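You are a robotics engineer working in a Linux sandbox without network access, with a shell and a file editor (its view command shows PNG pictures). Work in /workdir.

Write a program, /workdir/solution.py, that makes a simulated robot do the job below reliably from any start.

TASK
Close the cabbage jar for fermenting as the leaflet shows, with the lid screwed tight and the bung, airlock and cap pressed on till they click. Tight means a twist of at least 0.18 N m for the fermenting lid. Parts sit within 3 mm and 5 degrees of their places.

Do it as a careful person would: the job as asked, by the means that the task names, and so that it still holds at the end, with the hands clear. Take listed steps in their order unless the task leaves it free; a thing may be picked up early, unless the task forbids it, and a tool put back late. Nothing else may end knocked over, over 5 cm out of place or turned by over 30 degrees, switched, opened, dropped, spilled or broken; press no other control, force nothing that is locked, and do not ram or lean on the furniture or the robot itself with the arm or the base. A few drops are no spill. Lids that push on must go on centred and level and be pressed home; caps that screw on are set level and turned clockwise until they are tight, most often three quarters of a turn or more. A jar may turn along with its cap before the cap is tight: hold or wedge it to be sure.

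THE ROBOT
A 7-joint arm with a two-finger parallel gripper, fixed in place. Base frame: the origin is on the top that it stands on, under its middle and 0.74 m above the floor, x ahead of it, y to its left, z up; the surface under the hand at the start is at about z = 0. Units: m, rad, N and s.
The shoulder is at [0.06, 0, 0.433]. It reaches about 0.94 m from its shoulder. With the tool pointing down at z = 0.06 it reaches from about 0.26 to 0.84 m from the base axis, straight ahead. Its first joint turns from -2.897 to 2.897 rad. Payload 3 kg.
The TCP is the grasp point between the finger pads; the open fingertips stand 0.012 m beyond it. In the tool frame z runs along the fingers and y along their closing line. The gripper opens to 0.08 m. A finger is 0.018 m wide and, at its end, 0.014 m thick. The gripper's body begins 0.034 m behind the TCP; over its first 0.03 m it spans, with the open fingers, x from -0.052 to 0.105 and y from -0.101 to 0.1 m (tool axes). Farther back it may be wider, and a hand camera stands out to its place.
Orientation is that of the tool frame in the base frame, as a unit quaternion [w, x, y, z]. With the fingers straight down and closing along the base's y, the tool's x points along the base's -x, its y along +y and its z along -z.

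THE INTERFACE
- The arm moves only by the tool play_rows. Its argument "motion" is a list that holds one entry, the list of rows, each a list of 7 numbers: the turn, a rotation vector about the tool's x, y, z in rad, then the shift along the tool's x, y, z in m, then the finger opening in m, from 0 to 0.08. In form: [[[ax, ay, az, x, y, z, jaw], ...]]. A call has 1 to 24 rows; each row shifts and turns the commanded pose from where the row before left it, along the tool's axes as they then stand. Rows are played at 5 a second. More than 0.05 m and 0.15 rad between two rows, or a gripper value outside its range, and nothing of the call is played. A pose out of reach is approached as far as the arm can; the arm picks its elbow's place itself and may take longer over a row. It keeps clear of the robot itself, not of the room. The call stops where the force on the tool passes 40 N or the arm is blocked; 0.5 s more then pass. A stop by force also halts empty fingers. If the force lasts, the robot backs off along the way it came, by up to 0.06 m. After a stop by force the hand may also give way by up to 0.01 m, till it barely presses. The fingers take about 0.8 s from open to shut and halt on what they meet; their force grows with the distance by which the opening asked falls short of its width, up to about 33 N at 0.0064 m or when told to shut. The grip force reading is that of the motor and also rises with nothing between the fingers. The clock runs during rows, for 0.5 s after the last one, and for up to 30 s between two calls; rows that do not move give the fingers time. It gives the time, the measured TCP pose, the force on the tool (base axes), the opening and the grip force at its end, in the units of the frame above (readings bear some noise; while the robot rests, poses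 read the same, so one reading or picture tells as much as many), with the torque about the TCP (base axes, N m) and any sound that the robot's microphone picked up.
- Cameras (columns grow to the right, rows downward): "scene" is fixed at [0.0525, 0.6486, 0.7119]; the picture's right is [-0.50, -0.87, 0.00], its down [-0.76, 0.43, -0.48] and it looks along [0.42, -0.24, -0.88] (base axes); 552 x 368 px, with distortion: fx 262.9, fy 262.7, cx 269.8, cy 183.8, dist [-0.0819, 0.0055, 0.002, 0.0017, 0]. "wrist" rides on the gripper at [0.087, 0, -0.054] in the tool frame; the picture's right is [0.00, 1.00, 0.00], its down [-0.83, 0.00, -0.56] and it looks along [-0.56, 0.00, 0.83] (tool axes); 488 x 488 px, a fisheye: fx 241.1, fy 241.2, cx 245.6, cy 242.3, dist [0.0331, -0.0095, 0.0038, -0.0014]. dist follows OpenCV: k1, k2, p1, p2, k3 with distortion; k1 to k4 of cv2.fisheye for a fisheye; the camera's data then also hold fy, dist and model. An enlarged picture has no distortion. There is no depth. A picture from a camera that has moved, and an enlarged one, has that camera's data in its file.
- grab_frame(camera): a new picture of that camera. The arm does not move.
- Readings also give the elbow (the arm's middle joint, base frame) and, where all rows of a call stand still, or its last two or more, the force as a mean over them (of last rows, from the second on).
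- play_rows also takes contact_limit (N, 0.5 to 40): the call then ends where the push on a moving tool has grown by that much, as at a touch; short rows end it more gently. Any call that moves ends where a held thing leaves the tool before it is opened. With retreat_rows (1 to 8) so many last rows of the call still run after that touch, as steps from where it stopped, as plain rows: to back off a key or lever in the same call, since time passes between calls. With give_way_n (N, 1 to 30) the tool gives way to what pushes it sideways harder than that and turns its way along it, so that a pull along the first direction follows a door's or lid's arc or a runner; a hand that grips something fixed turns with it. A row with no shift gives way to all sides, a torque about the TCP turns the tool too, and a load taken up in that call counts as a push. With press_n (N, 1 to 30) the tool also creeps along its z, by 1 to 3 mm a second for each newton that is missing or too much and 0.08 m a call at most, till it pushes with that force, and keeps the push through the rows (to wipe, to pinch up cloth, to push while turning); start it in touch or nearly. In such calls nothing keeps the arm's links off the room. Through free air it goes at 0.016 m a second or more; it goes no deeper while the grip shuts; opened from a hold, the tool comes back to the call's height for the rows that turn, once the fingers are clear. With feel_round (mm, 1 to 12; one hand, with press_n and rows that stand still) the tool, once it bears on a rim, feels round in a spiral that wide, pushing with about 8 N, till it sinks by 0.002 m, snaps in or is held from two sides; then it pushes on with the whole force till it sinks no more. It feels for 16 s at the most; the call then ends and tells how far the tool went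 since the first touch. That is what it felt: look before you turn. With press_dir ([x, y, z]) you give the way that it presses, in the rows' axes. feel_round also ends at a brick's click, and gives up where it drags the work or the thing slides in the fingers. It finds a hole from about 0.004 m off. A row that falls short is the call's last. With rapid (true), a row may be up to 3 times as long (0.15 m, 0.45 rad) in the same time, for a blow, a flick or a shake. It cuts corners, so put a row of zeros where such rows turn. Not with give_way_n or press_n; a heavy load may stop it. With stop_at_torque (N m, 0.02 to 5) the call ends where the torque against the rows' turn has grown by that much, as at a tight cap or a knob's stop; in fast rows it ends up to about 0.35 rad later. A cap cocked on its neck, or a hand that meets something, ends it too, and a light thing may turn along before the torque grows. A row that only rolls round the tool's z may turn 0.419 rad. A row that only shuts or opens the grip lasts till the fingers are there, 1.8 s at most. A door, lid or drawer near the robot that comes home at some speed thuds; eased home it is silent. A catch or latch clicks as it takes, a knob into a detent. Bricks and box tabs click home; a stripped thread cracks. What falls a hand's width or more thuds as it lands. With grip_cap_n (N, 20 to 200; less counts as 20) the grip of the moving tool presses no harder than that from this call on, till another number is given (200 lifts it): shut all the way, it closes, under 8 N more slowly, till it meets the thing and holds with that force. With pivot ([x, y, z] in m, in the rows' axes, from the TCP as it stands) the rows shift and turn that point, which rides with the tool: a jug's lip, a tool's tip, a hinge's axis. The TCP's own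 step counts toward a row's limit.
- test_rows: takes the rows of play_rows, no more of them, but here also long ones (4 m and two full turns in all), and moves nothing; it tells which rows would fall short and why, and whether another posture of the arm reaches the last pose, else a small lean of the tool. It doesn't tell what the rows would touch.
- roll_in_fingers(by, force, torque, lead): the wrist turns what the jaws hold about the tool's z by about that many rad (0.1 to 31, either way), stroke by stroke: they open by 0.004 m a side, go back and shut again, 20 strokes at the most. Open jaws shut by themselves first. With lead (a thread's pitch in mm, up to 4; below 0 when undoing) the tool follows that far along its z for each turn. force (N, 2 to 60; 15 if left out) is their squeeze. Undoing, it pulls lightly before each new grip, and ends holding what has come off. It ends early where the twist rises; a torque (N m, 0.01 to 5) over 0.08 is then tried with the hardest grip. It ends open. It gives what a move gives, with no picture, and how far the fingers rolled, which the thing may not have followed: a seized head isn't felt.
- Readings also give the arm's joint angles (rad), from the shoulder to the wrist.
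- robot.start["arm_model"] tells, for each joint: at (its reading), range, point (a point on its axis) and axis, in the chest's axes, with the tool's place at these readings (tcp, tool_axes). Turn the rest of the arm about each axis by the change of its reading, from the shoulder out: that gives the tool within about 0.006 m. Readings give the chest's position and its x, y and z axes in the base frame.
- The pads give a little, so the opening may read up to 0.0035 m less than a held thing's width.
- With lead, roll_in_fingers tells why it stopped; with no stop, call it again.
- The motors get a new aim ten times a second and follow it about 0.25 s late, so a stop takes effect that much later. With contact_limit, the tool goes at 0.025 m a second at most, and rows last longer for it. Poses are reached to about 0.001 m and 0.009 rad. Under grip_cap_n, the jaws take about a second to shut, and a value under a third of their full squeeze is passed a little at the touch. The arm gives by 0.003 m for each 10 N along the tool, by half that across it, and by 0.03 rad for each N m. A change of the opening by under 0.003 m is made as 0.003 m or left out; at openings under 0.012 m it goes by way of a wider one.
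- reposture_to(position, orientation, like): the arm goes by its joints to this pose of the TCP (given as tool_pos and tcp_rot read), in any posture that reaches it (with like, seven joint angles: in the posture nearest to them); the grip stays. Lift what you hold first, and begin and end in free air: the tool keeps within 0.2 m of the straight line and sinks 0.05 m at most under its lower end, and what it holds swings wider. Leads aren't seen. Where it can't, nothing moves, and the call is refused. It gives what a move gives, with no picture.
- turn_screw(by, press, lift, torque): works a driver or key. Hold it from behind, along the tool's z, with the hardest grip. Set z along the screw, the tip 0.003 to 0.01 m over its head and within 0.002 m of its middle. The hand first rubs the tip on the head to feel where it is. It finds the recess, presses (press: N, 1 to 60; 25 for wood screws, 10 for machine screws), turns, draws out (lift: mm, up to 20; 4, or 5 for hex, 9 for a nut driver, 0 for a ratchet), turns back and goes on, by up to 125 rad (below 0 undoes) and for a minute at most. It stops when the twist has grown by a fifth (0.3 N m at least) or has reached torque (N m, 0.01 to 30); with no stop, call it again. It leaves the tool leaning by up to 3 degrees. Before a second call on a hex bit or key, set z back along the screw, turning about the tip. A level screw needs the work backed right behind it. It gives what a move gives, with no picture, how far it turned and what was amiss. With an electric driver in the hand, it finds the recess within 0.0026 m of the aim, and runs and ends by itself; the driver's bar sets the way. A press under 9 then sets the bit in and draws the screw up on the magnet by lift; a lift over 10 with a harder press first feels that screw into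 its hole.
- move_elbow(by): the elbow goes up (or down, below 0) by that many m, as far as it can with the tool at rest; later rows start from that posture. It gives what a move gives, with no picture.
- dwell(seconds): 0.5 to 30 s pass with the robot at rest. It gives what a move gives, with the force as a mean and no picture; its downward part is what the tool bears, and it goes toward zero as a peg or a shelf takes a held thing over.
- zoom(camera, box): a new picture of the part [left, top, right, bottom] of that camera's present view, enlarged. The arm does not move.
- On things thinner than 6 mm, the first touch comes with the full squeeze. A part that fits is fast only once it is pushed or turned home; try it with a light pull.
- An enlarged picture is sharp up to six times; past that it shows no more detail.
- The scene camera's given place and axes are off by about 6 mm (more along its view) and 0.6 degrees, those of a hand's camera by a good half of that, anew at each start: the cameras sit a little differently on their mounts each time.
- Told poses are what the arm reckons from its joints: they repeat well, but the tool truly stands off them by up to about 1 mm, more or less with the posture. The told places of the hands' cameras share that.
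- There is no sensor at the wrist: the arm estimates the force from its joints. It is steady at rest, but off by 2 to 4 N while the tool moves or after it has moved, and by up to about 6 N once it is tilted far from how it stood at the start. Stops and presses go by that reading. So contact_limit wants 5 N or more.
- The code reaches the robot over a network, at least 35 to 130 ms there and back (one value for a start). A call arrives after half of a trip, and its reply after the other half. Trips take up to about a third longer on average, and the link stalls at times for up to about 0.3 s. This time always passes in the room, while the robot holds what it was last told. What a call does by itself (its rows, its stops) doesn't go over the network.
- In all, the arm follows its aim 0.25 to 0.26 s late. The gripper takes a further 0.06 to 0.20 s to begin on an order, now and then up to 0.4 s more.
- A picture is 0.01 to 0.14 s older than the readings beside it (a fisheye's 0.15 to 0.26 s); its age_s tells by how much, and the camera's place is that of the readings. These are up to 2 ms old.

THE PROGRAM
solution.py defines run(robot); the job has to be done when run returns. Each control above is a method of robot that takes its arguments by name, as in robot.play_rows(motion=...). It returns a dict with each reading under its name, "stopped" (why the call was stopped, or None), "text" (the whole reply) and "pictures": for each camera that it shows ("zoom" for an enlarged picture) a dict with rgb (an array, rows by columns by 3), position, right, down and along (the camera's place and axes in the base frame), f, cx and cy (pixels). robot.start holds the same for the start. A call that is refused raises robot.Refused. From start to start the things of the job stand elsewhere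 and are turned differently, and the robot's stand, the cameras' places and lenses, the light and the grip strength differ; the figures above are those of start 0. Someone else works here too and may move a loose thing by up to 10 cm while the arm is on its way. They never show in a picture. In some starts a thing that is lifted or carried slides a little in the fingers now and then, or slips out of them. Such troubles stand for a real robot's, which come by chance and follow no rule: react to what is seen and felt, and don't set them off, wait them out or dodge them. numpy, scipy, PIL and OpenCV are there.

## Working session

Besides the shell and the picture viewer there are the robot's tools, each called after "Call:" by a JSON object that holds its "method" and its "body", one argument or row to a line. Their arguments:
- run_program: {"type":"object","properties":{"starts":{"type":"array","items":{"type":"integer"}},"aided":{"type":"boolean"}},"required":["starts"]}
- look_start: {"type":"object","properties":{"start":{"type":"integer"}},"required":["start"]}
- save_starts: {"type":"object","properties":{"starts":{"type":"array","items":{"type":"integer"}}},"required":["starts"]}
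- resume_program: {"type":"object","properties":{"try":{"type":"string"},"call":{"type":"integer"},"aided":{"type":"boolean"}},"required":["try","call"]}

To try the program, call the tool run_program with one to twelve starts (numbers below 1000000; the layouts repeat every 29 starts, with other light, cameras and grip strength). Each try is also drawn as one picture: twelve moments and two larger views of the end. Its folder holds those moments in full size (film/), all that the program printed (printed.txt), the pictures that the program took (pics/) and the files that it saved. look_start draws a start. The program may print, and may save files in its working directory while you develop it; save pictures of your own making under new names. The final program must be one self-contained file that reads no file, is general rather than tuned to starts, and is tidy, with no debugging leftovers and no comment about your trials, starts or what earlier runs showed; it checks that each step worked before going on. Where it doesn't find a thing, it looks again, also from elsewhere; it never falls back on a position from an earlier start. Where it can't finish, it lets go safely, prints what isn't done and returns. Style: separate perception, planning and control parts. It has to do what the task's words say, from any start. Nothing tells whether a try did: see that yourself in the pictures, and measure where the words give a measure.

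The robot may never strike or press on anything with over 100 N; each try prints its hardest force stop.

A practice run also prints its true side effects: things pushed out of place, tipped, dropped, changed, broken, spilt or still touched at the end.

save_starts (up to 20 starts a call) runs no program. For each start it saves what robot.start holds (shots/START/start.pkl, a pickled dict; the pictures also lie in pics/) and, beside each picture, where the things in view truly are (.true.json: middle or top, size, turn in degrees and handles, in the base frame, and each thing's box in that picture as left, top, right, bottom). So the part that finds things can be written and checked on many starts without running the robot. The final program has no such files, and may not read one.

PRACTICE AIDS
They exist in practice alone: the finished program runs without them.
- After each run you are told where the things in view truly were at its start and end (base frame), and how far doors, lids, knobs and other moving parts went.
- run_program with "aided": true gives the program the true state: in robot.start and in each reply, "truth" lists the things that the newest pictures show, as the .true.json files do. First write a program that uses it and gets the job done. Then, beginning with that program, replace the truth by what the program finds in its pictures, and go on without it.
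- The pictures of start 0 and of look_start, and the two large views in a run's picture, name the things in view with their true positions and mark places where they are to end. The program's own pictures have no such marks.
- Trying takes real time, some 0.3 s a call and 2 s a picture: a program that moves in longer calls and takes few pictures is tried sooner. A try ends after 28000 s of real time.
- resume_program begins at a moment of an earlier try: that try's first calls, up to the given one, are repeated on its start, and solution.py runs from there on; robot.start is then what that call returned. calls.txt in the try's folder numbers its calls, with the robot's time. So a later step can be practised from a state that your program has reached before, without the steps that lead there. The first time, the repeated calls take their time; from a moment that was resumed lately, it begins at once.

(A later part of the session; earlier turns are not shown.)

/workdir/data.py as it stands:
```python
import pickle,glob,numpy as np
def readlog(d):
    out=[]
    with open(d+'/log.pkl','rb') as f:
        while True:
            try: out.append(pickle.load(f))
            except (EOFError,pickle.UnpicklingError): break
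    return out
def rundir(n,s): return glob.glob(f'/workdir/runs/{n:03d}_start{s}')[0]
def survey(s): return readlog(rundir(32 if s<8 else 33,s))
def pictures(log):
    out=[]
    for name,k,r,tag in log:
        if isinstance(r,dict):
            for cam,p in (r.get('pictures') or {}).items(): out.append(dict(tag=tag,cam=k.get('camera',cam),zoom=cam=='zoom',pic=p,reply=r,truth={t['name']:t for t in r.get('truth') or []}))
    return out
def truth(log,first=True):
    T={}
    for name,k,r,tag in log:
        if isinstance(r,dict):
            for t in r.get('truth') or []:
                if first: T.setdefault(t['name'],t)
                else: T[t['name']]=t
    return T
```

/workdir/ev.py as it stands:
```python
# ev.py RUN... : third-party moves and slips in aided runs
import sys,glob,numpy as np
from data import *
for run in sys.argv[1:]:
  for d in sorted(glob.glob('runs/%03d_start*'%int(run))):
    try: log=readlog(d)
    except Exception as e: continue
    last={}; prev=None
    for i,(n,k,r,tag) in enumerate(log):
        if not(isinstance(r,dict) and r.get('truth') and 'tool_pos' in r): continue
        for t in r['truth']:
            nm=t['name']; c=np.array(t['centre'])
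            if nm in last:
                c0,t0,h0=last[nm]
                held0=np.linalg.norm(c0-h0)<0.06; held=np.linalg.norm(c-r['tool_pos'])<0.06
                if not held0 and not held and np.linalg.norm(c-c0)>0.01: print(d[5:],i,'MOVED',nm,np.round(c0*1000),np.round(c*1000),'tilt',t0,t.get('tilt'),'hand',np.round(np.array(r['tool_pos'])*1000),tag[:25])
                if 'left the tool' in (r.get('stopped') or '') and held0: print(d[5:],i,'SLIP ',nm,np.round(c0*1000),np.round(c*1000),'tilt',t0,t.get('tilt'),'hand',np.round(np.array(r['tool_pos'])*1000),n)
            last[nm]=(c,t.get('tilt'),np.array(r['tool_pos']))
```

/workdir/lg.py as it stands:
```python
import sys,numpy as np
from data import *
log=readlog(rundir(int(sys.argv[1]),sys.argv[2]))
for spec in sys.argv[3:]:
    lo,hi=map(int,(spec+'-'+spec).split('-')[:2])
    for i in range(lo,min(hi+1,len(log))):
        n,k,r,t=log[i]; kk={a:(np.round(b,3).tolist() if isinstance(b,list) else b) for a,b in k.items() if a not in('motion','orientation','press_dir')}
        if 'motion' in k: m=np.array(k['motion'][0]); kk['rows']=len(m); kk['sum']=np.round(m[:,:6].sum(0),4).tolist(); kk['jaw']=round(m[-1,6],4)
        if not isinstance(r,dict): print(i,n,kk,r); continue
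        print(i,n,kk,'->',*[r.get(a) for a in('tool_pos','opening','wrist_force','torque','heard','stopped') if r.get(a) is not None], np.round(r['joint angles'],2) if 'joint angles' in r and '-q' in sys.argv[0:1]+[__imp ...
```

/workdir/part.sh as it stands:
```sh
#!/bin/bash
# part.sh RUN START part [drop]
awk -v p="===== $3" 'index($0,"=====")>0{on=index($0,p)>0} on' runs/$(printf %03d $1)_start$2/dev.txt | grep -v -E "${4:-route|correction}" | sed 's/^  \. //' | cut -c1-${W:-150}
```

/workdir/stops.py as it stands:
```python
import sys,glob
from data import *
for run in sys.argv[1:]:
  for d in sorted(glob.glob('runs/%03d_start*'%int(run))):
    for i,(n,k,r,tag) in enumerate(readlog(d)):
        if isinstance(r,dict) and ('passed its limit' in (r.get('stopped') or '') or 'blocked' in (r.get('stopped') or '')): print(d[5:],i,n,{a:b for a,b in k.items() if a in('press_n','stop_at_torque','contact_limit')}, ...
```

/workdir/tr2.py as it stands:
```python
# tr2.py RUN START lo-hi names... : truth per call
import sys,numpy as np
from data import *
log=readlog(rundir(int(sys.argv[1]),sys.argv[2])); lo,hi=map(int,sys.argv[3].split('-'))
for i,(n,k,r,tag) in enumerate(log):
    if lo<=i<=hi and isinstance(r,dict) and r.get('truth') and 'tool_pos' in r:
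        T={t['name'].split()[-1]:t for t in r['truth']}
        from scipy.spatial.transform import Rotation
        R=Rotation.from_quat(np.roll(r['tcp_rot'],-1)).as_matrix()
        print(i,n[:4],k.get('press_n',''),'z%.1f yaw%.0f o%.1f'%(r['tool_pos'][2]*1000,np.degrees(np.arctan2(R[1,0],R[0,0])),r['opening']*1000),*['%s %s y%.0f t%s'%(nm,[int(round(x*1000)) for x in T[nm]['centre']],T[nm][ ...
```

Call:
{"method": "run_program", "body": {
  "starts": [39,31,42,43,58,59,60,62],
  "aided": true
}}

```text
start 39: the program ran to its end; ended at 726 s after 438 calls; force stops 0; side effects: none; picture: runs/066_start39/film.png
truly, at the start (base frame, m): follower disc middle [0.085, 0.274, 0.025], turned -23.0 degrees; stoneware weight middle [0.053, 0.55, 0.02], turned -54.0 degrees; rim seal middle [0.228, 0.403, 0.006], turned -101.0 degrees; airlock bell middle [0.351, -0.003, 0.016], turned -9.0 degrees; fermenting lid middle [0.388, 0.474, 0.021], turned -147.0 degrees; rubber bung middle [0.297, -0.067, 0.011], turned 152.0 degrees; airlock middle [0.139, -0.254, 0.017], turned -41.0 degrees; airlock cap middle [0.278, 0.01, 0.008], turned -118.0 degrees; leaflet middle [0.515, 0.165, 0.133], turned -98.0 degrees; cabbage jar middle [0.255, 0.16, 0.079], turned -90.0 degrees
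truly, at the end (base frame, m): airlock bell middle [0.258, 0.162, 0.218], turned 61.0 degrees; fermenting lid middle [0.255, 0.16, 0.151], turned 20.0 degrees; rubber bung middle [0.255, 0.16, 0.173], turned -162.0 degrees; airlock middle [0.256, 0.16, 0.207], turned 22.0 degrees; airlock cap middle [0.256, 0.161, 0.243], turned -148.0 degrees; cabbage jar middle [0.255, 0.16, 0.079], turned -95.0 degrees; leaflet middle [0.515, 0.165, 0.133], turned -98.0 degrees
The jar is closed.

start 31: the program ran to its end; ended at 735 s after 435 calls; force stops 1, the hardest at 107 N; side effects: none; picture: runs/066_start31/film.png
truly, at the start (base frame, m): follower disc middle [0.267, 0.198, 0.025], turned 116.0 degrees; stoneware weight middle [0.461, 0.13, 0.02], turned 91.0 degrees; rim seal middle [0.508, 0.396, 0.006], turned 141.0 degrees; airlock bell middle [0.236, 0.061, 0.016], turned 141.0 degrees; fermenting lid middle [0.684, 0.139, 0.021], turned 58.0 degrees; rubber bung middle [0.404, -0.094, 0.011], turned -161.0 degrees; airlock middle [0.449, -0.117, 0.017], turned 62.0 degrees; airlock cap middle [0.239, -0.223, 0.008], turned -160.0 degrees; leaflet middle [0.65, -0.168, 0.133], turned -130.0 degrees; cabbage jar middle [0.364, 0.004, 0.079], turned -135.0 degrees
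truly, at the end (base frame, m): follower disc middle [0.364, 0.004, 0.119], turned 81.0 degrees; stoneware weight middle [0.364, 0.004, 0.119], turned 56.0 degrees; airlock bell middle [0.365, 0.003, 0.217], turned 144.0 degrees; fermenting lid middle [0.364, 0.004, 0.151], turned 90.0 degrees; rubber bung middle [0.364, 0.004, 0.173], turned 175.0 degrees; airlock middle [0.364, 0.004, 0.206], turned -165.0 degrees; airlock cap middle [0.365, 0.004, 0.243], turned 162.0 degrees; cabbage jar middle [0.364, 0.004, 0.079], turned -140.0 degrees; leaflet middle [0.65, -0.168, 0.133], turned -130.0 degrees
airlock: it slipped out of the fingers
airlock: it slipped out of the fingers
The jar is closed.

start 42: the program ran to its end; ended at 669 s after 408 calls; force stops 0; side effects: none; picture: runs/066_start42/film.png
truly, at the start (base frame, m): follower disc middle [0.487, -0.353, 0.025], turned -88.0 degrees; stoneware weight middle [0.778, -0.138, 0.02], turned -135.0 degrees; rim seal middle [0.526, -0.121, 0.006], turned 115.0 degrees; airlock bell middle [0.191, -0.236, 0.016], turned 126.0 degrees; fermenting lid middle [0.65, -0.352, 0.021], turned 87.0 degrees; rubber bung middle [0.126, -0.364, 0.011], turned -21.0 degrees; airlock middle [0.181, -0.357, 0.017], turned -150.0 degrees; airlock cap middle [-0.069, -0.36, 0.008], turned 46.0 degrees; leaflet middle [0.346, -0.537, 0.133], turned 175.0 degrees; kraut spoon middle [-0.04, -0.63, 0.008], turned -168.0 degrees; drying block middle [0.03, -0.24, 0.011], turned -180.0 degrees; cabbage jar middle [0.36, -0.255, 0.079], turned -180.0 degrees; green cabbage middle [-0.22, -0.59, 0.068], turned -180.0 degrees
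truly, at the end (base frame, m): follower disc middle [0.361, -0.254, 0.119], turned -119.0 degrees; stoneware weight middle [0.361, -0.255, 0.119], turned 133.0 degrees; airlock bell middle [0.361, -0.255, 0.217], turned 36.0 degrees; fermenting lid middle [0.361, -0.254, 0.151], turned 64.0 degrees; rubber bung middle [0.361, -0.254, 0.173], turned -31.0 degrees; airlock middle [0.361, -0.254, 0.206], turned -60.0 degrees; airlock cap middle [0.361, -0.254, 0.242], turned -134.0 degrees; cabbage jar middle [0.361, -0.254, 0.079], turned 179.0 degrees; leaflet middle [0.346, -0.537, 0.133], turned 175.0 degrees
The jar is closed.

start 43: the program ran to its end; ended at 898 s after 473 calls; force stops 0; side effects: kr lock on the floor; picture: runs/066_start43/film.png
truly, at the start (base frame, m): follower disc middle [0.551, 0.291, 0.025], turned 1.0 degrees; stoneware weight middle [0.474, 0.394, 0.02], turned -110.0 degrees; rim seal middle [0.623, 0.544, 0.006], turned 17.0 degrees; airlock bell middle [0.415, 0.047, 0.016], turned 68.0 degrees; fermenting lid middle [0.686, 0.198, 0.021], turned 36.0 degrees; rubber bung middle [0.405, 0.194, 0.011], turned 90.0 degrees; airlock middle [0.262, 0.031, 0.017], turned 57.0 degrees; airlock cap middle [0.375, -0.122, 0.008], turned -101.0 degrees; cabbage jar middle [0.506, 0.145, 0.079], turned -135.0 degrees; leaflet middle [0.738, -0.023, 0.133], turned -142.0 degrees; drying block middle [0.262, -0.078, 0.011], turned -135.0 degrees
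truly, at the end (base frame, m): follower disc middle [0.506, 0.145, 0.119], turned -50.0 degrees; stoneware weight middle [0.505, 0.145, 0.119], turned -145.0 degrees; airlock bell middle [0.415, 0.047, 0.016], turned 68.0 degrees; fermenting lid middle [0.506, 0.145, 0.151], turned 68.0 degrees; rubber bung middle [0.506, 0.145, 0.174], turned 150.0 degrees; airlock middle [0.023, 0.862, -0.723], turned 59.0 degrees; airlock cap middle [0.375, -0.122, 0.008], turned -101.0 degrees; green cabbage middle [0.332, -0.502, 0.068], turned -135.0 degrees
airlock: the airlock is nowhere to be seen
airlock: the airlock is nowhere to be seen
airlock: the airlock is nowhere to be seen
airlock: the airlock is nowhere to be seen
airlock: the airlock is nowhere to be seen
Stopped: the airlock could not be put on. Not done: airlock, bell, cap.

start 58: the program ran to its end; ended at 687 s after 442 calls; force stops 0; side effects: none; picture: runs/066_start58/film.png
truly, at the start (base frame, m): follower disc middle [0.067, 0.605, 0.025], turned 113.0 degrees; stoneware weight middle [0.248, 0.79, 0.02], turned -61.0 degrees; rim seal middle [0.034, 0.787, 0.006], turned 141.0 degrees; airlock bell middle [0.278, 0.345, 0.016], turned 39.0 degrees; fermenting lid middle [0.027, 0.479, 0.021], turned 175.0 degrees; rubber bung middle [0.198, 0.327, 0.011], turned 63.0 degrees; airlock middle [0.394, 0.377, 0.017], turned 112.0 degrees; airlock cap middle [0.408, 0.252, 0.008], turned -145.0 degrees; leaflet middle [0.588, 0.507, 0.133], turned -86.0 degrees; cabbage jar middle [0.255, 0.46, 0.079], turned -90.0 degrees; drying block middle [0.24, 0.13, 0.011], turned -90.0 degrees
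truly, at the end (base frame, m): stoneware weight middle [0.256, 0.461, 0.119], turned 102.0 degrees; airlock bell middle [0.256, 0.463, 0.217], turned 85.0 degrees; fermenting lid middle [0.255, 0.461, 0.151], turned -138.0 degrees; rubber bung middle [0.255, 0.461, 0.173], turned 128.0 degrees; airlock middle [0.255, 0.461, 0.206], turned 56.0 degrees; airlock cap middle [0.255, 0.461, 0.243], turned -11.0 degrees; cabbage jar middle [0.255, 0.461, 0.079], turned -91.0 degrees; leaflet middle [0.588, 0.507, 0.133], turned -86.0 degrees
lid: it slipped out of the fingers
The jar is closed.

start 59: the program ran to its end; ended at 659 s after 397 calls; force stops 0; side effects: none; picture: runs/066_start59/film.png
truly, at the start (base frame, m): follower disc middle [0.574, 0.28, 0.025], turned 26.0 degrees; stoneware weight middle [0.655, 0.339, 0.02], turned -40.0 degrees; rim seal middle [0.563, 0.649, 0.006], turned 128.0 degrees; airlock bell middle [0.184, 0.086, 0.016], turned -177.0 degrees; fermenting lid middle [0.281, 0.399, 0.021], turned -9.0 degrees; rubber bung middle [0.323, 0.112, 0.011], turned -111.0 degrees; airlock middle [0.37, 0.134, 0.017], turned -107.0 degrees; airlock cap middle [0.38, 0.015, 0.008], turned 13.0 degrees; cabbage jar middle [0.435, 0.216, 0.079], turned -135.0 degrees; leaflet middle [0.708, 0.081, 0.133], turned -145.0 degrees; drying block middle [0.191, -0.007, 0.011], turned -135.0 degrees
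truly, at the end (base frame, m): follower disc middle [0.435, 0.216, 0.119], turned 111.0 degrees; stoneware weight middle [0.434, 0.216, 0.119], turned -43.0 degrees; airlock bell middle [0.434, 0.215, 0.217], turned 88.0 degrees; fermenting lid middle [0.435, 0.216, 0.151], turned 129.0 degrees; rubber bung middle [0.435, 0.216, 0.173], turned -52.0 degrees; airlock middle [0.435, 0.216, 0.206], turned 55.0 degrees; airlock cap middle [0.435, 0.216, 0.242], turned -77.0 degrees; cabbage jar middle [0.435, 0.216, 0.079], turned -140.0 degrees; leaflet middle [0.708, 0.081, 0.133], turned -145.0 degrees
airlock: it slipped out of the fingers
The jar is closed.

start 60: the program ran to its end; ended at 784 s after 657 calls; force stops 1, the hardest at 40 N; side effects: none; picture: runs/066_start60/film.png
truly, at the start (base frame, m): follower disc middle [0.267, 0.198, 0.025], turned 116.0 degrees; stoneware weight middle [0.461, 0.13, 0.02], turned 91.0 degrees; rim seal middle [0.508, 0.396, 0.006], turned 141.0 degrees; airlock bell middle [0.236, 0.061, 0.016], turned 141.0 degrees; fermenting lid middle [0.684, 0.139, 0.021], turned 58.0 degrees; rubber bung middle [0.404, -0.094, 0.011], turned -161.0 degrees; airlock middle [0.449, -0.117, 0.017], turned 62.0 degrees; airlock cap middle [0.239, -0.223, 0.008], turned -160.0 degrees; cabbage jar middle [0.364, 0.004, 0.079], turned -135.0 degrees; leaflet middle [0.65, -0.168, 0.133], turned -130.0 degrees
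truly, at the end (base frame, m): follower disc middle [0.363, 0.004, 0.119], turned 174.0 degrees; stoneware weight middle [0.363, 0.005, 0.119], turned -143.0 degrees; rim seal middle [0.522, 0.276, 0.006], turned -86.0 degrees; airlock bell middle [0.236, 0.061, 0.016], turned 141.0 degrees; fermenting lid middle [0.684, 0.139, 0.021], turned 58.0 degrees; rubber bung middle [0.404, -0.094, 0.011], turned -161.0 degrees; airlock middle [0.449, -0.117, 0.017], turned 62.0 degrees; airlock cap middle [0.239, -0.223, 0.008], turned -160.0 degrees; cabbage jar middle [0.364, 0.004, 0.079], turned -135.0 degrees
rim seal: it slipped out of the fingers
rim seal: the rim seal does not go on
rim seal: the rim seal does not go on
rim seal: the rim seal does not go on
Stopped: the rim seal could not be put on. Not done: rim seal, lid, bung, airlock, bell, cap.
While letting go: it slipped out of the fingers

start 62: the program ran to its end; ended at 763 s after 476 calls; force stops 0; side effects: none; picture: runs/066_start62/film.png
truly, at the start (base frame, m): follower disc middle [0.312, 0.397, 0.025], turned -127.0 degrees; stoneware weight middle [0.206, 0.416, 0.02], turned -167.0 degrees; rim seal middle [0.292, 0.666, 0.006], turned 39.0 degrees; airlock bell middle [0.32, 0.06, 0.016], turned 1.0 degrees; fermenting lid middle [0.33, 0.526, 0.021], turned 24.0 degrees; rubber bung middle [0.103, 0.226, 0.011], turned -61.0 degrees; airlock middle [0.248, 0.08, 0.017], turned -173.0 degrees; airlock cap middle [0.404, -0.149, 0.008], turned -80.0 degrees; cabbage jar middle [0.255, 0.26, 0.079], turned -90.0 degrees
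truly, at the end (base frame, m): follower disc middle [0.254, 0.261, 0.119], turned 37.0 degrees; airlock bell middle [0.254, 0.261, 0.217], turned 4.0 degrees; fermenting lid middle [0.255, 0.26, 0.151], turned 95.0 degrees; rubber bung middle [0.255, 0.26, 0.173], turned 90.0 degrees; airlock middle [0.254, 0.26, 0.206], turned 36.0 degrees; airlock cap middle [0.254, 0.261, 0.243], turned 26.0 degrees; cabbage jar middle [0.255, 0.26, 0.079], turned -94.0 degrees; leaflet middle [0.552, 0.347, 0.133], turned -86.0 degrees
bung: the hand finds no clear way
The jar is closed.
```

```bash
cd /workdir && python stops.py 66 | cut -c1-250; W=190 ./part.sh 66 31 airlock "clutter|located|close look|correction" | tail -32
```

```text
066_start31 163 play_rows {'stop_at_torque': 0.4, 'press_n': 6} stopped in row 18: the force on the tool passed its limit at 107 N (the rea [0.3645, 0.0036, 0.1714] twist 2.351
066_start60 589 play_rows {'contact_limit': 6} stopped in row 3: the force on the tool passed its limit at 40 N (the readi [0.3648, 0.0431, 0.1638] lowered [-0.53 0.02 9.12]
236 ===== airlock
236 route [cost 4.66 goal [ 441. -130.   17.] yaw -88 tilt 10 tw 0.0 REGRIP q [-0.4 -0.3  0.1  2.7 -0.2  0.7 -1.7]]
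248 gripped airlock 0.0328 16 [-0.0003 0.0004 0.0007]
250 route [cost 0.42 goal [485. 237.  17.] yaw -150 tilt 10 tw 0.0 direct q [ 0.5  0.  -0.   2.2 -0.   1.1 -0. ]]
airlock: it slipped out of the fingers
255 route [cost 0.42 goal [427. 204. 400.] yaw -151 tilt 13 tw 0.0 direct q [ 0.5 -0.2 -0.   2.4  0.   1.2 -0. ]]
258 route [cost 1.75 goal [603. 296.  18.] yaw -155 tilt 34 tw 0.0 direct q [0.5 0.7 0.  1.1 0.  1.8 0.1]]
268 route [cost 1.76 goal [602. 301.  18.] yaw -152 tilt 34 tw 0.0 direct q [0.5 0.7 0.  1.1 0.  1.8 0. ]]
280 gripped airlock 0.0333 17 [0.0005 0 0.0004]
airlock: it slipped out of the fingers
283 route [cost 0.42 goal [428. 204. 400.] yaw -151 tilt 13 tw 0.0 direct q [ 0.5 -0.2 -0.   2.4  0.   1.2 -0. ]]
287 route [cost 2.95 goal [639. 321.  17.] yaw -156 tilt -0 tw 0.0 REGRIP q [0.5 0.4 0.  1.7 0.  1.  0.1]]
299 gripped airlock 0.0327 16.9 [0.0002 -0.0002 0.0004]
301 route [cost 0.42 goal [492. 249.  17.] yaw -60 tilt 0 tw 0.0 direct q [ 0.5 -0.   0.   2.3  0.   0.8 -1.6]]
310 route [cost 1.25 goal [489. 254.  18.] yaw -60 tilt 46 tw 0.0 direct q [ 0.8  0.1  0.1  2.2 -0.8  1.3 -0.8]]
322 gripped airlock 0.0334 16.4 [-0.0004 0.0001 -0.0007]
324 route [cost 0.42 goal [366.   3. 226.] yaw -0 tilt -44 tw 0.0 direct q [ 0.  -0.2  0.   2.4  0.   1.7 -3.1]]
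330 in hand airlock <e0.86 c0.43 s0.79> shift [0.75 -0.13 -0.01] turn [0.18 0.25 -0.18]
334 at mouth [0.83 -0.33 19.8] 0.007157
335 lowered [-0.07 0.38 2.3] [-1.0, 0.4, 2.6] False
338 route [cost 0.73 goal [364.   3. 226.] yaw -90 tilt 0 tw 0.0 direct q [ 0.  -0.5 -0.   2.8  0.   0.8 -1.6]]
346 gripped airlock 0.0335 17.2 [0.0004 0.0004 0.0004]
347 pressed 10 [0.17 -0.05 -1.97] [-1.5, 0.1, 9.4] False
348 pressed 15 [0.27 -0.05 -13.07] [-0.1, -0.1, 8.2] False
349 pressed 20 [0.37 0.25 -14.67] [-5.7, -0.4, 20.8] True
351 eased [0.17 0.25 -14.67] [-0.4, -0.3, 1.5]
354 route [cost 0.56 goal [364.   3. 343.] yaw -90 tilt 0 tw 0.0 direct q [ 0.  -0.7 -0.   2.9 -0.   0.9 -1.6]]
357 route [cost 0.56 goal [364.   3. 343.] yaw 90 tilt 0 tw 0.0 direct q [ 0.  -0.7 -0.   2.9  0.   0.9  1.6]]
360 on jar airlock <e0.82 c0.49 s1.00> (-0.5 0.7 0.1 | 0.1 0.1 57.3)
```

```bash
cd /workdir && W=190 ./part.sh 66 43 airlock "clutter|close look|correction" | head -16; python ev.py 66 | cut -c1-150
```

```text
260 ===== airlock
260 route [cost 4.28 goal [260.  31.  18.] yaw -108 tilt 34 tw 0.0 REGRIP q [ 0.3 -0.5  0.3  2.8 -0.3  1.3 -0.6]]
272 gripped airlock 0.0335 28.2 [-0 -0.0003 0.0001]
274 route [cost 0.57 goal [370. 379.  18.] yaw -45 tilt 34 tw 0.0 direct q [ 1.   0.1  0.1  2.2 -0.6  1.1 -0.9]]
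airlock: it slipped out of the fingers
279 route [cost 0.42 goal [312. 336. 400.] yaw -127 tilt 13 tw 0.0 direct q [ 0.9 -0.2  0.   2.4 -0.   1.2  0. ]]
282 located airlock None None 0
282 route [cost 0.81 goal [312. 336. 400.] yaw 82 tilt -6 tw 0.0 direct q [ 1.8 -0.4 -0.8  2.4 -0.4  1.1 -3.3]]
285 located airlock None None 0
285 route [cost 0.42 goal [146. 594. 400.] yaw -98 tilt 13 tw 0.0 direct q [ 1.4  0.3 -0.   1.7 -0.   1.4  0. ]]
288 located airlock None None 0
288 route [cost 0.42 goal [606. 249. 400.] yaw -155 tilt 13 tw 0.0 direct q [ 0.4  0.3 -0.   1.7 -0.   1.4  0. ]]
291 located airlock None None 0
291 route [cost 0.81 goal [ 36. 419. 400.] yaw 122 tilt -6 tw 0.0 direct q [ 2.5 -0.4 -0.8  2.4 -0.4  1.1 -3.3]]
295 located airlock None None 0
295 route [cost 0.42 goal [ 36. 419. 400.] yaw -87 tilt 13 tw 0.0 direct q [ 1.6 -0.2  0.   2.4 -0.   1.2  0. ]]
066_start31 253 SLIP  airlock [501. 247. 346.] [575. 286.  19.] tilt 90 87 hand [491. 240. 190.] play_rows
066_start31 254 MOVED airlock [575. 286.  19.] [586. 291.  17.] tilt 87 90 hand [491. 240. 189.] route [cost 0.42 goal [48
066_start31 281 SLIP  airlock [586. 291.  17.] [627. 319.  17.] tilt 90 90 hand [630. 315.  63.] play_rows
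066_start43 32 MOVED follower disc [551. 291.  25.] [531. 343.  25.] tilt 0 0 hand [551. 289.  96.] route [cost 0.82 goal [55
066_start43 277 SLIP  airlock [357. 393. 347.] [  85.  726. -438.] tilt 90 130 hand [356. 394. 186.] play_rows
066_start43 278 MOVED airlock [  85.  726. -438.] [  19.  864. -720.] tilt 130 88 hand [356. 395. 186.] route [cost 0.57 goal [37
066_start58 155 SLIP  fermenting lid [ 27. 479.  21.] [ 18. 483.  21.] tilt 0 0 hand [ 27. 481.  96.] play_rows
066_start58 263 MOVED airlock [394. 377.  17.] [363. 424.  17.] tilt 90 90 hand [400. 364.  72.] route [cost 3.69 goal [40
066_start59 243 SLIP  airlock [369. 135.  17.] [369. 139.  64.] tilt 90 112 hand [346. 136.  73.] play_rows
066_start59 245 MOVED airlock [341.  77.  17.] [306.  24.  17.] tilt 90 90 hand [372. 148. 342.] gripped airlock
066_start60 38 SLIP  follower disc [267. 198.  25.] [266. 198.  25.] tilt 0 0 hand [267. 199.  94.] play_rows
066_start60 49 MOVED follower disc [266. 198.  25.] [322. 183.  25.] tilt 0 0 hand [266. 197.  96.] route [cost 1.11 goal [26
066_start60 142 SLIP  rim seal [506. 399. 332.] [505. 337.  47.] tilt 0 137 hand [550. 297. 364.] reposture_to
066_start60 143 MOVED rim seal [505. 337.  47.] [509. 313.   6.] tilt 137 180 hand [550. 300. 362.] route [cost 0.53 goal [40
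066_start60 268 SLIP  rim seal [499. 236. 334.] [502. 236.   6.] tilt 179 180 hand [538. 247. 203.] play_rows
066_start60 655 SLIP  rim seal [500. 237. 335.] [510. 255.  35.] tilt 180 148 hand [518. 270. 150.] play_rows
066_start60 656 MOVED rim seal [510. 255.  35.] [522. 276.   6.] tilt 148 180 hand [518. 271. 150.] route [cost 0.42 goal [51
066_start62 269 SLIP  rubber bung [103. 226.  11.] [102. 227.  11.] tilt 0 0 hand [103. 226.  28.] play_rows
```

```bash
cd /workdir && python lg.py 66 31 159-166 | cut -c1-420; W=190 ./part.sh 66 31 lid "clutter|located|close look|correction" | tail -22; cat t42.py; python t42.py 63 64 65 66 2>&1 | tail -30 | cut -c1-200
```

```text
159 play_rows {'rows': 1, 'sum': [-0.0003, 0.002, 0.0, 0.0002, 0.0001, 0.0032], 'jaw': np.float64(0.0)} -> [0.3638, 0.0037, 0.1959] 0.0444 [0.5, -0.5, 0.4] [0.02, 0.0, -0.11]  
160 play_rows {'rows': 1, 'sum': [-0.0, 0.0, 0.0, 0.0, 0.0001, 0.0025], 'jaw': np.float64(0.0)} -> [0.3636, 0.0036, 0.1937] 0.0444 [-0.2, -0.9, 1.6] [0.09, -0.03, -0.07]  
161 play_rows {'contact_limit': 6, 'rows': 24, 'sum': [-0.0003, 0.002, 0.002, 0.0001, 0.0, 0.0236], 'jaw': np.float64(0.0)} -> [0.3649, 0.0035, 0.1778] 0.0445 [0.4, -1.1, -0.4] [0.22, 0.02, -0.08] stopped in row 19: the force on the tool changed by as much as was asked; the commanded pose now lies on the row's line, as far along as the tool got  
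162 play_rows {'stop_at_torque': 0.4, 'press_n': 6, 'rows': 24, 'sum': [0.0025, 0.0058, 2.35, -0.0004, 0.0006, -0.0], 'jaw': np.float64(0.0)} -> [0.3634, 0.0035, 0.1739] 0.0445 [2.0, -4.7, 2.2] [-0.03, -0.27, -0.03]  
163 play_rows {'stop_at_torque': 0.4, 'press_n': 6, 'rows': 24, 'sum': [-0.0028, 0.0087, 2.35, 0.0004, 0.0011, -0.0], 'jaw': np.float64(0.0)} -> [0.3645, 0.0036, 0.1714] 0.0447 [3.4, -4.4, -10.4] [0.47, 0.0, -0.04] stopped in row 18: the force on the tool passed its limit at 107 N (the readings are from after the stop); the commanded pose is now the measured one  
164 play_rows {'rows': 1, 'sum': [0.0, 0.0, 0.0, 0.0, 0.0, 0.0], 'jaw': np.float64(0.06)} -> [0.3643, 0.0052, 0.1713] 0.0605 [-0.5, -0.6, -0.4] [0.17, -0.01, -0.07]  
165 play_rows {'rows': 24, 'sum': [-0.0021, 0.0024, -3.3362, -0.0006, -0.0025, -0.003], 'jaw': np.float64(0.06)} -> [0.3636, 0.0034, 0.1739] 0.0605 [0.5, -0.7, 1.0] [0.08, 0.1, -0.16]  
166 play_rows {'rows': 4, 'sum': [0.0, -0.0015, -0.556, -0.0001, -0.0002, 0.0], 'jaw': np.float64(0.06)} -> [0.3634, 0.0034, 0.174] 0.0605 [0.9, 0.0, -0.2] [0.01, 0.17, -0.04]  
136 route [cost 0.91 goal [683. 137.  41.] yaw 150 tilt 0 tw 0.0 direct q [0.2 0.4 0.  1.8 0.  1.  0.7]]
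148 gripped lid 0.0444 27.7 [-0.0004 -0.0002 0]
150 route [cost 0.98 goal [364.   4. 170.] yaw 15 tilt 0 tw 5.2 direct q [ 0.4 -0.6 -0.4  2.8 -0.3  1.  -3.2]]
156 in hand lid <e0.88 c0.53 s0.90> shift [-0.37 0.31 -0.49] turn [-0.15 -0 0]
160 at mouth [-0.28 -0.02 23.72] 0.002674
161 lowered [1.02 -0.12 7.82] [0.4, -1.1, -0.4] False
162 twist 2.351  3.918 [-0.03, -0.27, -0.03] 0.0445
163 twist 1.546 stopped in row 18: the force on the tool 1.422 [0.47, 0.0, -0.04] 0.0447
168 in hand lid <e0.88 c0.50 s0.87> shift [1.01 -0.52 -0.69] turn [0.0129 -0.0486 0.0001]
173 settled [0.27 0.02 0.29]
174 gripped again [-0.13 0.33 0.39] 0.0432 27.9 [0.7, -2.9, 1.1]
175 twist 2.35  2.218 [0.01, 0.19, -0.04] 0.0432
176 twist 2.35  -0.7788 [0.24, -0.27, -0.11] 0.0432
177 twist 0.5376  -1.383 [0.05, -0.23, -0.13] 0.0432
182 in hand lid <e0.90 c0.48 s0.85> shift [1.46 1.78 0.36] turn [0.06 0.43 -0]
183 settled [-0.02 0.03 -0.27]
184 gripped again [0.01 -0.07 0.13] 0.0433 27.6 [2.4, -1.0, 1.4]
185 twist 0.5396 stopped in row 8: the torque grew by the -0.7183 [0.31, -0.01, -0.01] 0.0433
186 twist 0.00622 stopped in row 2: the torque grew by the -0.8213 [0.35, 0.01, -0.1] 0.0432
189 route [cost 0.56 goal [364.   3. 343.] yaw -90 tilt 0 tw 0.0 direct q [ 0.  -0.7 -0.   2.9 -0.   0.9 -1.6]]
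192 route [cost 0.56 goal [364.   3. 343.] yaw 90 tilt 0 tw 0.0 direct q [ 0.  -0.7 -0.   2.9  0.   0.9  1.6]]
195 on jar lid <e0.87 c0.83 s1.00> (0.2 -0.4 -0.0 | 0.0 0.2 57.3)
import glob,sys,numpy as np
from data import *
for d in sorted(glob.glob('runs/0[5-9]*_start*')):
    if int(d[5:8])<int(sys.argv[1]): continue
    try: log=readlog(d)
    except Exception: continue
    out=[]
    for i,(n,k,r,tag) in enumerate(log):
        if 'stop_at_torque' in k and isinstance(r,dict):
            T={t['name'].split()[-1]:t for t in r.get('truth') or []}
            s=r.get('stopped')
            if s: out.append('%d:%s(%s) tz%.2f lid%s z%s'%(i,'F' if 'force' in s else 'T' if 'torque' in s else s[:40],s.split()[3][:-1],r['torque'][2],'lid' in T and 'jar' in T and round(T['lid']['yaw']-T['jar']['yaw'])%360,'lid' in T and round(T['lid']['centre'][2]*1000)))
    if out: print(d[5:],*out,sep=' | ')
063_start10 | 271:T(12) tz-0.24 lid74 z151 | 272:T(3) tz-0.02 lid74 z151
063_start11 | 202:T(23) tz-0.13 lid240 z151 | 203:T(3) tz-0.14 lid240 z151
063_start2 | 193:F(15) tz-0.33 lid318 z151 | 194:F(13) tz-0.25 lid293 z151 | 195:T(9) tz-0.09 lid277 z151
063_start9 | 173:T(4) tz0.07 lid224 z152 | 175:T(10) tz-0.18 lid128 z151 | 176:T(3) tz-0.27 lid126 z151
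064_start29 | 176:T(22) tz-0.04 lid227 z151 | 177:T(11) tz-0.06 lid228 z151 | 178:T(3) tz-0.10 lid227 z151
064_start30 | 179:T(22) tz-0.12 lid269 z151 | 180:T(3) tz-0.24 lid268 z151
064_start33 | 188:T(22) tz-0.13 lid137 z151 | 189:T(3) tz0.06 lid137 z151
064_start34 | 200:T(23) tz-0.03 lid337 z151 | 201:T(2) tz0.04 lid337 z151
064_start35 | 179:T(21) tz0.03 lid253 z151 | 180:T(2) tz-0.10 lid253 z151
064_start36 | 181:T(22) tz-0.06 lid70 z151 | 182:T(3) tz0.03 lid70 z151
064_start37 | 212:T(23) tz0.05 lid54 z151 | 213:T(3) tz0.27 lid54 z151
065_start31 | 184:T(23) tz-0.10 lid234 z151 | 185:T(9) tz-0.18 lid231 z151
065_start37 | 281:T(22) tz0.18 lid297 z151 | 282:T(2) tz0.09 lid297 z151
065_start38 | 173:T(23) tz-0.28 lid127 z151 | 174:T(2) tz-0.27 lid127 z151
065_start40 | 256:T(23) tz-0.29 lid105 z151 | 257:T(3) tz-0.22 lid105 z151
065_start41 | 195:T(24) tz-0.15 lid221 z151 | 196:T(3) tz0.01 lid221 z151
066_start31 | 163:F(18) tz-0.04 lid197 z156 | 185:T(8) tz-0.01 lid230 z151 | 186:T(2) tz-0.10 lid230 z151
066_start39 | 220:T(4) tz-0.49 lid115 z151 | 221:T(3) tz-0.30 lid115 z151
066_start42 | 191:T(23) tz-0.17 lid246 z151 | 192:T(4) tz-0.08 lid245 z151
066_start43 | 187:T(24) tz-0.23 lid208 z151 | 188:T(2) tz-0.45 lid208 z151
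066_start58 | 201:T(23) tz-0.13 lid314 z151 | 202:T(3) tz-0.12 lid314 z151
066_start59 | 180:T(23) tz-0.15 lid268 z151 | 181:T(3) tz-0.16 lid268 z151
066_start62 | 228:T(23) tz0.05 lid189 z151 | 229:T(3) tz0.04 lid189 z151
```

```bash
cd /workdir && Q=-q python lg.py 66 31 161-163 175-177 185-186 | sed -E 's/\{.*\} ->//' | cut -c1-260; python tr2.py 66 31 160-177 lid jar seal; echo; Q=-q python lg.py 63 2 182-196 | sed -E 's/\{.*\} ->//' | cut -c1-260;  python tr2.py 63 2 180-196 lid jar
```

```text
161 play_rows  [0.3649, 0.0035, 0.1778] 0.0445 [0.4, -1.1, -0.4] [0.22, 0.02, -0.08] stopped in row 19: the force on the tool changed by as much as was asked; the commanded pose now lies on the row's line, as far along as the tool got [ 0.65 -0.03 -0.68  3.01 
162 play_rows  [0.3634, 0.0035, 0.1739] 0.0445 [2.0, -4.7, 2.2] [-0.03, -0.27, -0.03] [ 0.54 -0.01 -0.54  3.01 -0.05  0.13 -1.  ] 
163 play_rows  [0.3645, 0.0036, 0.1714] 0.0447 [3.4, -4.4, -10.4] [0.47, 0.0, -0.04] stopped in row 18: the force on the tool passed its limit at 107 N (the readings are from after the stop); the commanded pose is now the measured one [ 0.52  0.01 -0.51  3.01 
175 play_rows  [0.3646, 0.004, 0.1718] 0.0432 [-1.0, -6.4, 4.6] [0.01, 0.19, -0.04] [ 0.46  0.   -0.45  3.    0.    0.13 -1.04] 
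176 play_rows  [0.3638, 0.0045, 0.1688] 0.0432 [4.4, -3.3, -2.1] [0.24, -0.27, -0.11] [ 0.51  0.02 -0.48  3.    0.04  0.12  1.29] 
177 play_rows  [0.3642, 0.0039, 0.1682] 0.0432 [3.4, -3.6, 1.4] [0.05, -0.23, -0.13] [ 0.54  0.03 -0.49  3.    0.12  0.12  1.76] 
185 play_rows  [0.3651, 0.0032, 0.169] 0.0433 [-2.4, -0.6, 7.1] [0.31, -0.01, -0.01] stopped in row 8: the torque grew by the amount asked; the commanded pose is now the measured one [ 0.35  0.02 -0.32  3.    0.06  0.12 -2.9 ] 
186 play_rows  [0.3651, 0.0032, 0.1689] 0.0432 [-1.2, -2.8, 2.8] [0.35, 0.01, -0.1] stopped in row 2: the torque grew by the amount asked; the commanded pose is now the measured one [ 0.35  0.02 -0.32  3.    0.06  0.11 -2.89] 
160 play  z193.7 yaw15 o44.4 lid [363, 3, 175] y-77 t0 jar [364, 4, 79] y-135 t0 seal [364, 3, 146] y170 t0 
161 play  z177.8 yaw15 o44.5 lid [364, 3, 158] y-78 t0 jar [364, 3, 79] y-135 t0 seal [364, 3, 146] y169 t0 
162 play 6 z173.9 yaw-120 o44.5 lid [364, 4, 157] y147 t0 jar [364, 4, 79] y-137 t0 seal [363, 4, 146] y167 t0 
163 play 6 z171.4 yaw152 o44.7 lid [365, 3, 156] y59 t0 jar [364, 3, 79] y-138 t0 seal [364, 3, 146] y166 t0 
164 play  z171.3 yaw152 o60.5 lid [364, 4, 155] y59 t0 jar [364, 4, 79] y-138 t0 seal [364, 4, 146] y167 t0 
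165 play  z173.9 yaw-17 o60.5 lid [364, 4, 155] y59 t0 jar [364, 4, 79] y-138 t0 seal [364, 4, 146] y167 t0 
166 play  z174.0 yaw15 o60.5 lid [364, 4, 155] y59 t0 jar [364, 4, 79] y-138 t0 seal [364, 4, 146] y167 t0 
167 dwel  z173.9 yaw14 o60.5 lid [364, 4, 155] y59 t0 jar [364, 4, 79] y-138 t0 seal [364, 4, 146] y167 t0 
169 play  z175.1 yaw15 o60.5 lid [364, 4, 155] y59 t0 jar [364, 4, 79] y-138 t0 seal [364, 4, 146] y167 t0 
170 play  z173.8 yaw15 o60.5 lid [364, 4, 155] y59 t0 jar [364, 4, 79] y-138 t0 seal [364, 4, 146] y167 t0 
171 play  z175.1 yaw15 o60.5 lid [364, 4, 155] y59 t0 jar [364, 4, 79] y-138 t0 seal [364, 4, 146] y167 t0 
172 play  z174.9 yaw15 o60.5 lid [364, 4, 155] y59 t0 jar [364, 4, 79] y-138 t0 seal [364, 4, 146] y167 t0 
173 play  z174.3 yaw15 o60.5 lid [364, 4, 155] y59 t0 jar [364, 4, 79] y-138 t0 seal [364, 4, 146] y167 t0 
174 play  z174.2 yaw15 o43.2 lid [364, 4, 155] y59 t0 jar [364, 4, 79] y-138 t0 seal [364, 3, 146] y166 t0 
175 play 6 z171.8 yaw-119 o43.2 lid [364, 4, 154] y-75 t0 jar [364, 4, 79] y-140 t0 seal [364, 4, 146] y164 t0 
176 play 6 z168.8 yaw106 o43.2 lid [364, 4, 152] y151 t0 jar [364, 4, 79] y-140 t0 seal [364, 4, 146] y164 t0 
177 play 6 z168.2 yaw75 o43.2 lid [364, 4, 151] y120 t0 jar [364, 4, 79] y-140 t0 seal [364, 3, 146] y164 t0 

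182 play_rows  [0.3645, 0.0036, 0.1769] 0.043 [-1.6, 0.5, 5.0] [0.03, 0.19, -0.05] [-0.15 -0.02  0.16  3.01  0.01  0.15 -1.04] 
183 play_rows  [0.3643, 0.0031, 0.1749] 0.043 [-6.8, 5.6, 21.1] [-0.41, 0.01, 0.09] [-0.18 -0.01  0.18  3.01 -0.03  0.14  1.33] 
184 play_rows  [0.3643, 0.003, 0.1746] 0.043 [-4.5, 6.4, 10.7] [-0.45, -0.07, -0.08] [-0.18 -0.01  0.18  3.   -0.    0.15  1.85] 
185 play_rows  [0.364, 0.0029, 0.1745] 0.06 [-1.6, -0.1, -0.9] [-0.31, -0.12, -0.21] [-0.18 -0.01  0.18  3.01 -0.01  0.15  1.86] 
186 play_rows  [0.3656, 0.0031, 0.1755] 0.06 [-1.4, 1.5, -0.5] [-0.13, 0.0, -0.06] [-0.05 -0.01  0.08  3.    0.06  0.15 -1.52] 
187 play_rows  [0.3655, 0.0028, 0.1755] 0.06 [-0.9, 1.4, -0.9] [-0.38, -0.07, 0.01] [-0.   -0.01  0.02  3.    0.02  0.16 -3.42] 
188 dwell  [0.3655, 0.0028, 0.1755] 0.06 [-1.0, 1.4, -0.9] [-0.37, -0.06, 0.0] [-0.   -0.01  0.02  3.    0.02  0.16 -3.42] 
189 zoom   
190 play_rows  [0.3635, 0.0033, 0.1743] 0.06 [-2.0, 0.9, -0.7] [-0.19, -0.32, 0.08] [-0.01 -0.01  0.02  3.01 -0.02  0.14 -3.37] 
191 play_rows  [0.3633, 0.0037, 0.1744] 0.043 [1.6, 7.1, -0.5] [0.31, -0.13, -0.04] [-0.01 -0.01  0.02  3.01 -0.04  0.15 -3.36] 
192 play_rows  [0.3644, 0.0033, 0.1722] 0.043 [-1.1, 1.2, 0.4] [-0.69, -0.57, -0.19] [ 0.02  0.   -0.01  3.    0.03  0.13 -1.06] 
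193 play_rows  [0.3644, 0.004, 0.1701] 0.0432 [-1.0, -3.6, -0.6] [-1.23, 0.25, -0.33] stopped in row 15: the force on the tool passed its limit at 44 N (the readings are from after the stop); the commanded pose is now the measured one [ 0.08  0.01 -0.06  3.01 
194 play_rows  [0.3645, 0.0035, 0.1693] 0.043 [-2.4, -3.0, 3.8] [-0.47, 0.31, -0.25] stopped in row 13: the force on the tool passed its limit at 40 N (the readings are from after the stop); the commanded pose is now the measured one [ 0.1   0.02 -0.1   3.   -
195 play_rows  [0.3643, 0.0034, 0.1688] 0.043 [1.6, 0.7, -0.4] [0.15, -0.17, -0.09] stopped in row 9: the torque grew by the amount asked; the commanded pose is now the measured one [ 0.13  0.02 -0.12  3.   -0.05  0.11  1.06] 
196 play_rows  [0.3644, 0.0037, 0.1687] 0.0561 [-1.1, 0.4, -0.4] [-0.09, 0.05, 0.11] [ 0.13  0.02 -0.12  3.   -0.05  0.11  1.06] 
180 play  z193.7 yaw15 o43.5 lid [364, 2, 174] y-34 t0 jar [364, 4, 79] y-135 t0 
181 play  z179.1 yaw15 o43.0 lid [364, 3, 158] y-31 t0 jar [364, 3, 79] y-134 t0 
182 play 6 z176.9 yaw-120 o43.0 lid [364, 3, 157] y-166 t0 jar [364, 3, 79] y-135 t0 
183 play 6 z174.9 yaw106 o43.0 lid [364, 3, 155] y60 t0 jar [364, 3, 79] y-137 t0 
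184 play 6 z174.6 yaw75 o43.0 lid [364, 3, 154] y29 t0 jar [364, 3, 79] y-137 t0 
185 play  z174.5 yaw75 o60.0 lid [364, 3, 154] y29 t0 jar [364, 3, 79] y-137 t0 
186 play  z175.5 yaw-95 o60.0 lid [364, 3, 154] y29 t0 jar [364, 3, 79] y-137 t0 
187 play  z175.5 yaw16 o60.0 lid [364, 3, 154] y29 t0 jar [364, 3, 79] y-137 t0 
188 dwel  z175.5 yaw16 o60.0 lid [364, 3, 154] y29 t0 jar [364, 3, 79] y-137 t0 
190 play  z174.3 yaw15 o60.0 lid [364, 3, 154] y29 t0 jar [364, 3, 79] y-137 t0 
191 play  z174.4 yaw15 o43.0 lid [364, 3, 154] y29 t0 jar [364, 3, 79] y-137 t0 
192 play 6 z172.2 yaw-120 o43.0 lid [364, 2, 152] y-105 t0 jar [364, 2, 79] y-136 t0 
193 play 6 z170.1 yaw163 o43.2 lid [364, 4, 151] y178 t0 jar [364, 4, 79] y-140 t0 
194 play 6 z169.3 yaw139 o43.0 lid [364, 3, 151] y154 t0 jar [364, 3, 79] y-139 t0 
195 play 6 z168.8 yaw122 o43.0 lid [364, 4, 151] y137 t0 jar [364, 4, 79] y-140 t0 
196 play  z168.7 yaw123 o56.1 lid [364, 4, 151] y137 t0 jar [364, 4, 79] y-140 t0 
```

```bash
cd /workdir && cat build.sh res.py x6.py x8.py devrun.py devnote.py; W=190 ./part.sh 66 60 rim "clutter|correction|route" | grep -v -E "at mouth|lowered|in hand" | cut -c1-170 | head -30
```

```text
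#!/bin/bash
cd /workdir
if [ "$1" = final ]; then python strip.py > solution.py; else cat src/*.py dev.py devnote.py $1 devrun.py > solution.py; fi
python -c "import solution"

def _resume(robot):
    import glob
    t, p = robot.start['time'], robot.start['tool_pos']
    best_ = None
    for path in sorted(glob.glob('/workdir/runs/*/ckpt_*.pkl'), reverse=True):
        try: meta = _pickle.load(open(path + '.meta', 'rb'))
        except Exception: continue
        d = abs(meta[0] - t) / 1000 + norm(np.array(meta[1]) - p) + 0.01 * norm(np.array(meta[2]) - robot.start['joint angles'])
        if best_ is None or d < best_[0]: best_ = d, path
    note('resume from', best_, t)
    job = _load(best_[1], robot)
    job.arm.reading = robot.start
    job.arm.slipped = False; job.planner.mishaps = []; job.planner.jar_routes = {}
    w = job.world
    if not hasattr(w, 'wall'):
        place, across = w.leaflet.p, w.leaflet.R[:, 1]
        w.wall = w.table.edge(place, across * np.sign(across @ (place - w.holder.p)))
    name = best_[1].split('ckpt_')[1][:-4]
    return job, [part for part in PARTS[[p.name.split()[-1] for p in PARTS].index(name):]]

def run(robot):
    job, todo = _resume(robot)
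    job.planner.jar_routes = {}
    try:
        while todo:
            note("=====", todo[0].name)
            job.complete(todo[0])
            todo.pop(0)
        print("The jar is closed.")
    except Trouble as trouble:
        print(f"Stopped: {trouble}. Not done: {', '.join(part.name for part in todo)}.")

def run(robot):
    job = Job(robot); arm, k = job.arm, job.planner.kinematics
    for az in (0.68, 0.2, -0.68, 1.2):
        for tilt in (0, 0.13, 0.2, 0.26):
          line = ''
          for rel in (0, 0.6, -0.6):
            top = Pose(k.foot + (0.345 - 0.21 * np.sin(tilt) * np.cos(rel)) * heading(az) + 0.38 * Z, hand_down(az + np.pi + rel, tilt))
            q, ok = k.solve(top.p, top.R, k.seeds(top.p, top.R))
            if not ok[0] or not arm.jump(top, q[0]): line += ' nojump'; continue
            for r in (0.252, 0.235):
                at = Pose(k.foot + r * heading(az), top.R)
                poses = [at.at_height(z) for z in (0.30, 0.28, 0.26, 0.24, 0.22, 0.2, 0.18, 0.16, 0.136, 0.2, 0.3)] + [top]
                text = robot.test_rows(motion=[arm._rows_through(poses)])["text"]
                m = re.search(r'row ([\d, ]+) \(row (\d+): (.*?); short by (\S+) m', text)
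                line += ' | w%.0f ' % (1000 * norm(flat(at.p - 0.21 * at.axis - k.foot))) + ('%s %s %s' % (m.group(1).replace(' ', ''), 'BODY' if 'body' in m.group(3) else m.group(3)[:7], m.group(4)) if m else 'ok' if 'every' in text else text[:50])
          print('az %.1f t%.2f' % (az, tilt), line)

import io as _io
_KEEP = {k: v for k, v in list(globals().items()) if isinstance(v, (Part, Shape))}
_KEEP.update({'STAND%d' % i: s for i, s in enumerate(STAND)})
def _dump(job, path):
    ids = {id(v): k for k, v in _KEEP.items()}; ids[id(job.arm.robot)] = 'robot'
    class P(_pickle.Pickler):
        def persistent_id(s, o):
            if isinstance(o, type) and o.__module__ == __name__: return 'class:' + o.__name__
            return ids.get(id(o))
    for v in job.eyes.first.values(): v.cache = {}
    with open(path, 'wb') as f: P(f).dump(job)
    r = job.arm.reading; _pickle.dump((r['time'], r['tool_pos'], r['joint angles']), open(path + '.meta', 'wb'))
def _load(path, robot):
    class U(_pickle.Unpickler):
        def persistent_load(s, k): return robot if k == 'robot' else globals()[k[6:]] if k.startswith('class:') else _KEEP[k]
    job = U(open(path, 'rb')).load(); job.arm.at_rest = False
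    return job
if 'Job' in globals():
    _complete = Job.complete
    def _c(job, part):
        _dump(job, 'ckpt_%s.pkl' % part.name.split()[-1]); return _complete(job, part)
    Job.complete = _c
_run = run
def run(robot):
    import traceback, time
    robot = Logged(robot)
    globals()['_R'] = robot
    t0 = time.process_time()
    try: _run(robot)
    except Exception:
        print(traceback.format_exc()); _b.print('CRASH', traceback.format_exc()[-600:])
    note('cpu', time.process_time() - t0)
    _b.print(*[l.strip()[:110] for l in open('dev.txt') if not l.startswith('  .')][-6:], sep='\n')


def _fmt(x):
    if isinstance(x, Fit): return '<e%.2f c%.2f s%.2f>' % (x.edges, x.colour, x.share)
    if isinstance(x, Pose): return '(%s | %s)' % (' '.join('%.1f' % v for v in x.p * 1000), ' '.join('%.1f' % v for v in np.degrees(x.axis)))
    if isinstance(x, Route): return '[cost %.2f goal %s yaw %.0f tilt %.0f tw %.1f %s q %s]' % (x.cost, np.round(x.goal.p * 1000), np.degrees(bearing(x.goal.R[:, 0])), np.degrees(slant_of(x.goal)), x.twist, 'direct' if x.direct else 'REGRIP', np.round(x.posture, 1))
    if isinstance(x, (float, np.floating)): return '%.4g' % x
    if isinstance(x, np.ndarray): return '[%s]' % ' '.join('%g' % v for v in np.round(x.ravel(), 4 if abs(x).max() < 0.05 else 2))
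    return str(x)
def note(*a):
    R = globals().get('_R')
    if R: R.tag = ' '.join(map(_fmt, a[:2]))
    print('  .', R.n if R else '', *map(_fmt, a))
127 ===== rim seal
135 close look rim seal <e0.99 c0.97 s1.00> 0.0<e0.99 c0.97 s1.00> 3.1<e0.60 c0.98 s1.00>
139 gripped rim seal 0.0093 34.6 [0 0.0001 -0.0002]
rim seal: it slipped out of the fingers
146 located rim seal <e0.82 c0.95 s1.00> (508.0 311.1 0.0 | 0.0 0.0 57.3) 1
154 close look rim seal <e0.99 c0.98 s1.00> 0.0<e0.99 c0.98 s1.00> 3.1<e0.71 c0.98 s1.00>
158 gripped rim seal 0.0091 35.4 [-0.0001 -0.0001 0.0004]
rim seal: the rim seal does not go on
rim seal: it slipped out of the fingers
273 located rim seal <e0.84 c0.92 s1.00> (500.5 234.2 0.0 | 0.0 0.0 57.3) 1
281 close look rim seal <e1.00 c0.96 s1.00> 0.0<e1.00 c0.96 s1.00> 3.1<e0.72 c0.96 s1.00>
285 gripped rim seal 0.0088 34.9 [-0.0002 -0.0002 -0.0001]
rim seal: the rim seal does not go on
411 close look rim seal <e0.99 c0.97 s1.00> 0.0<e0.99 c0.97 s1.00> 3.1<e0.71 c0.97 s1.00>
415 gripped rim seal 0.009 34.6 [-0 -0.0001 0.0003]
rim seal: the rim seal does not go on
541 close look rim seal <e0.99 c0.96 s1.00> 0.0<e0.99 c0.96 s1.00> 3.1<e0.71 c0.97 s1.00>
545 gripped rim seal 0.0085 34.9 [0.0011 -0 0.0004]
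rim seal: the rim seal does not go on
Stopped: the rim seal could not be put on. Not done: rim seal, lid, bung, airlock, bell, cap.
While letting go: it slipped out of the fingers
657 cpu 69.51
```

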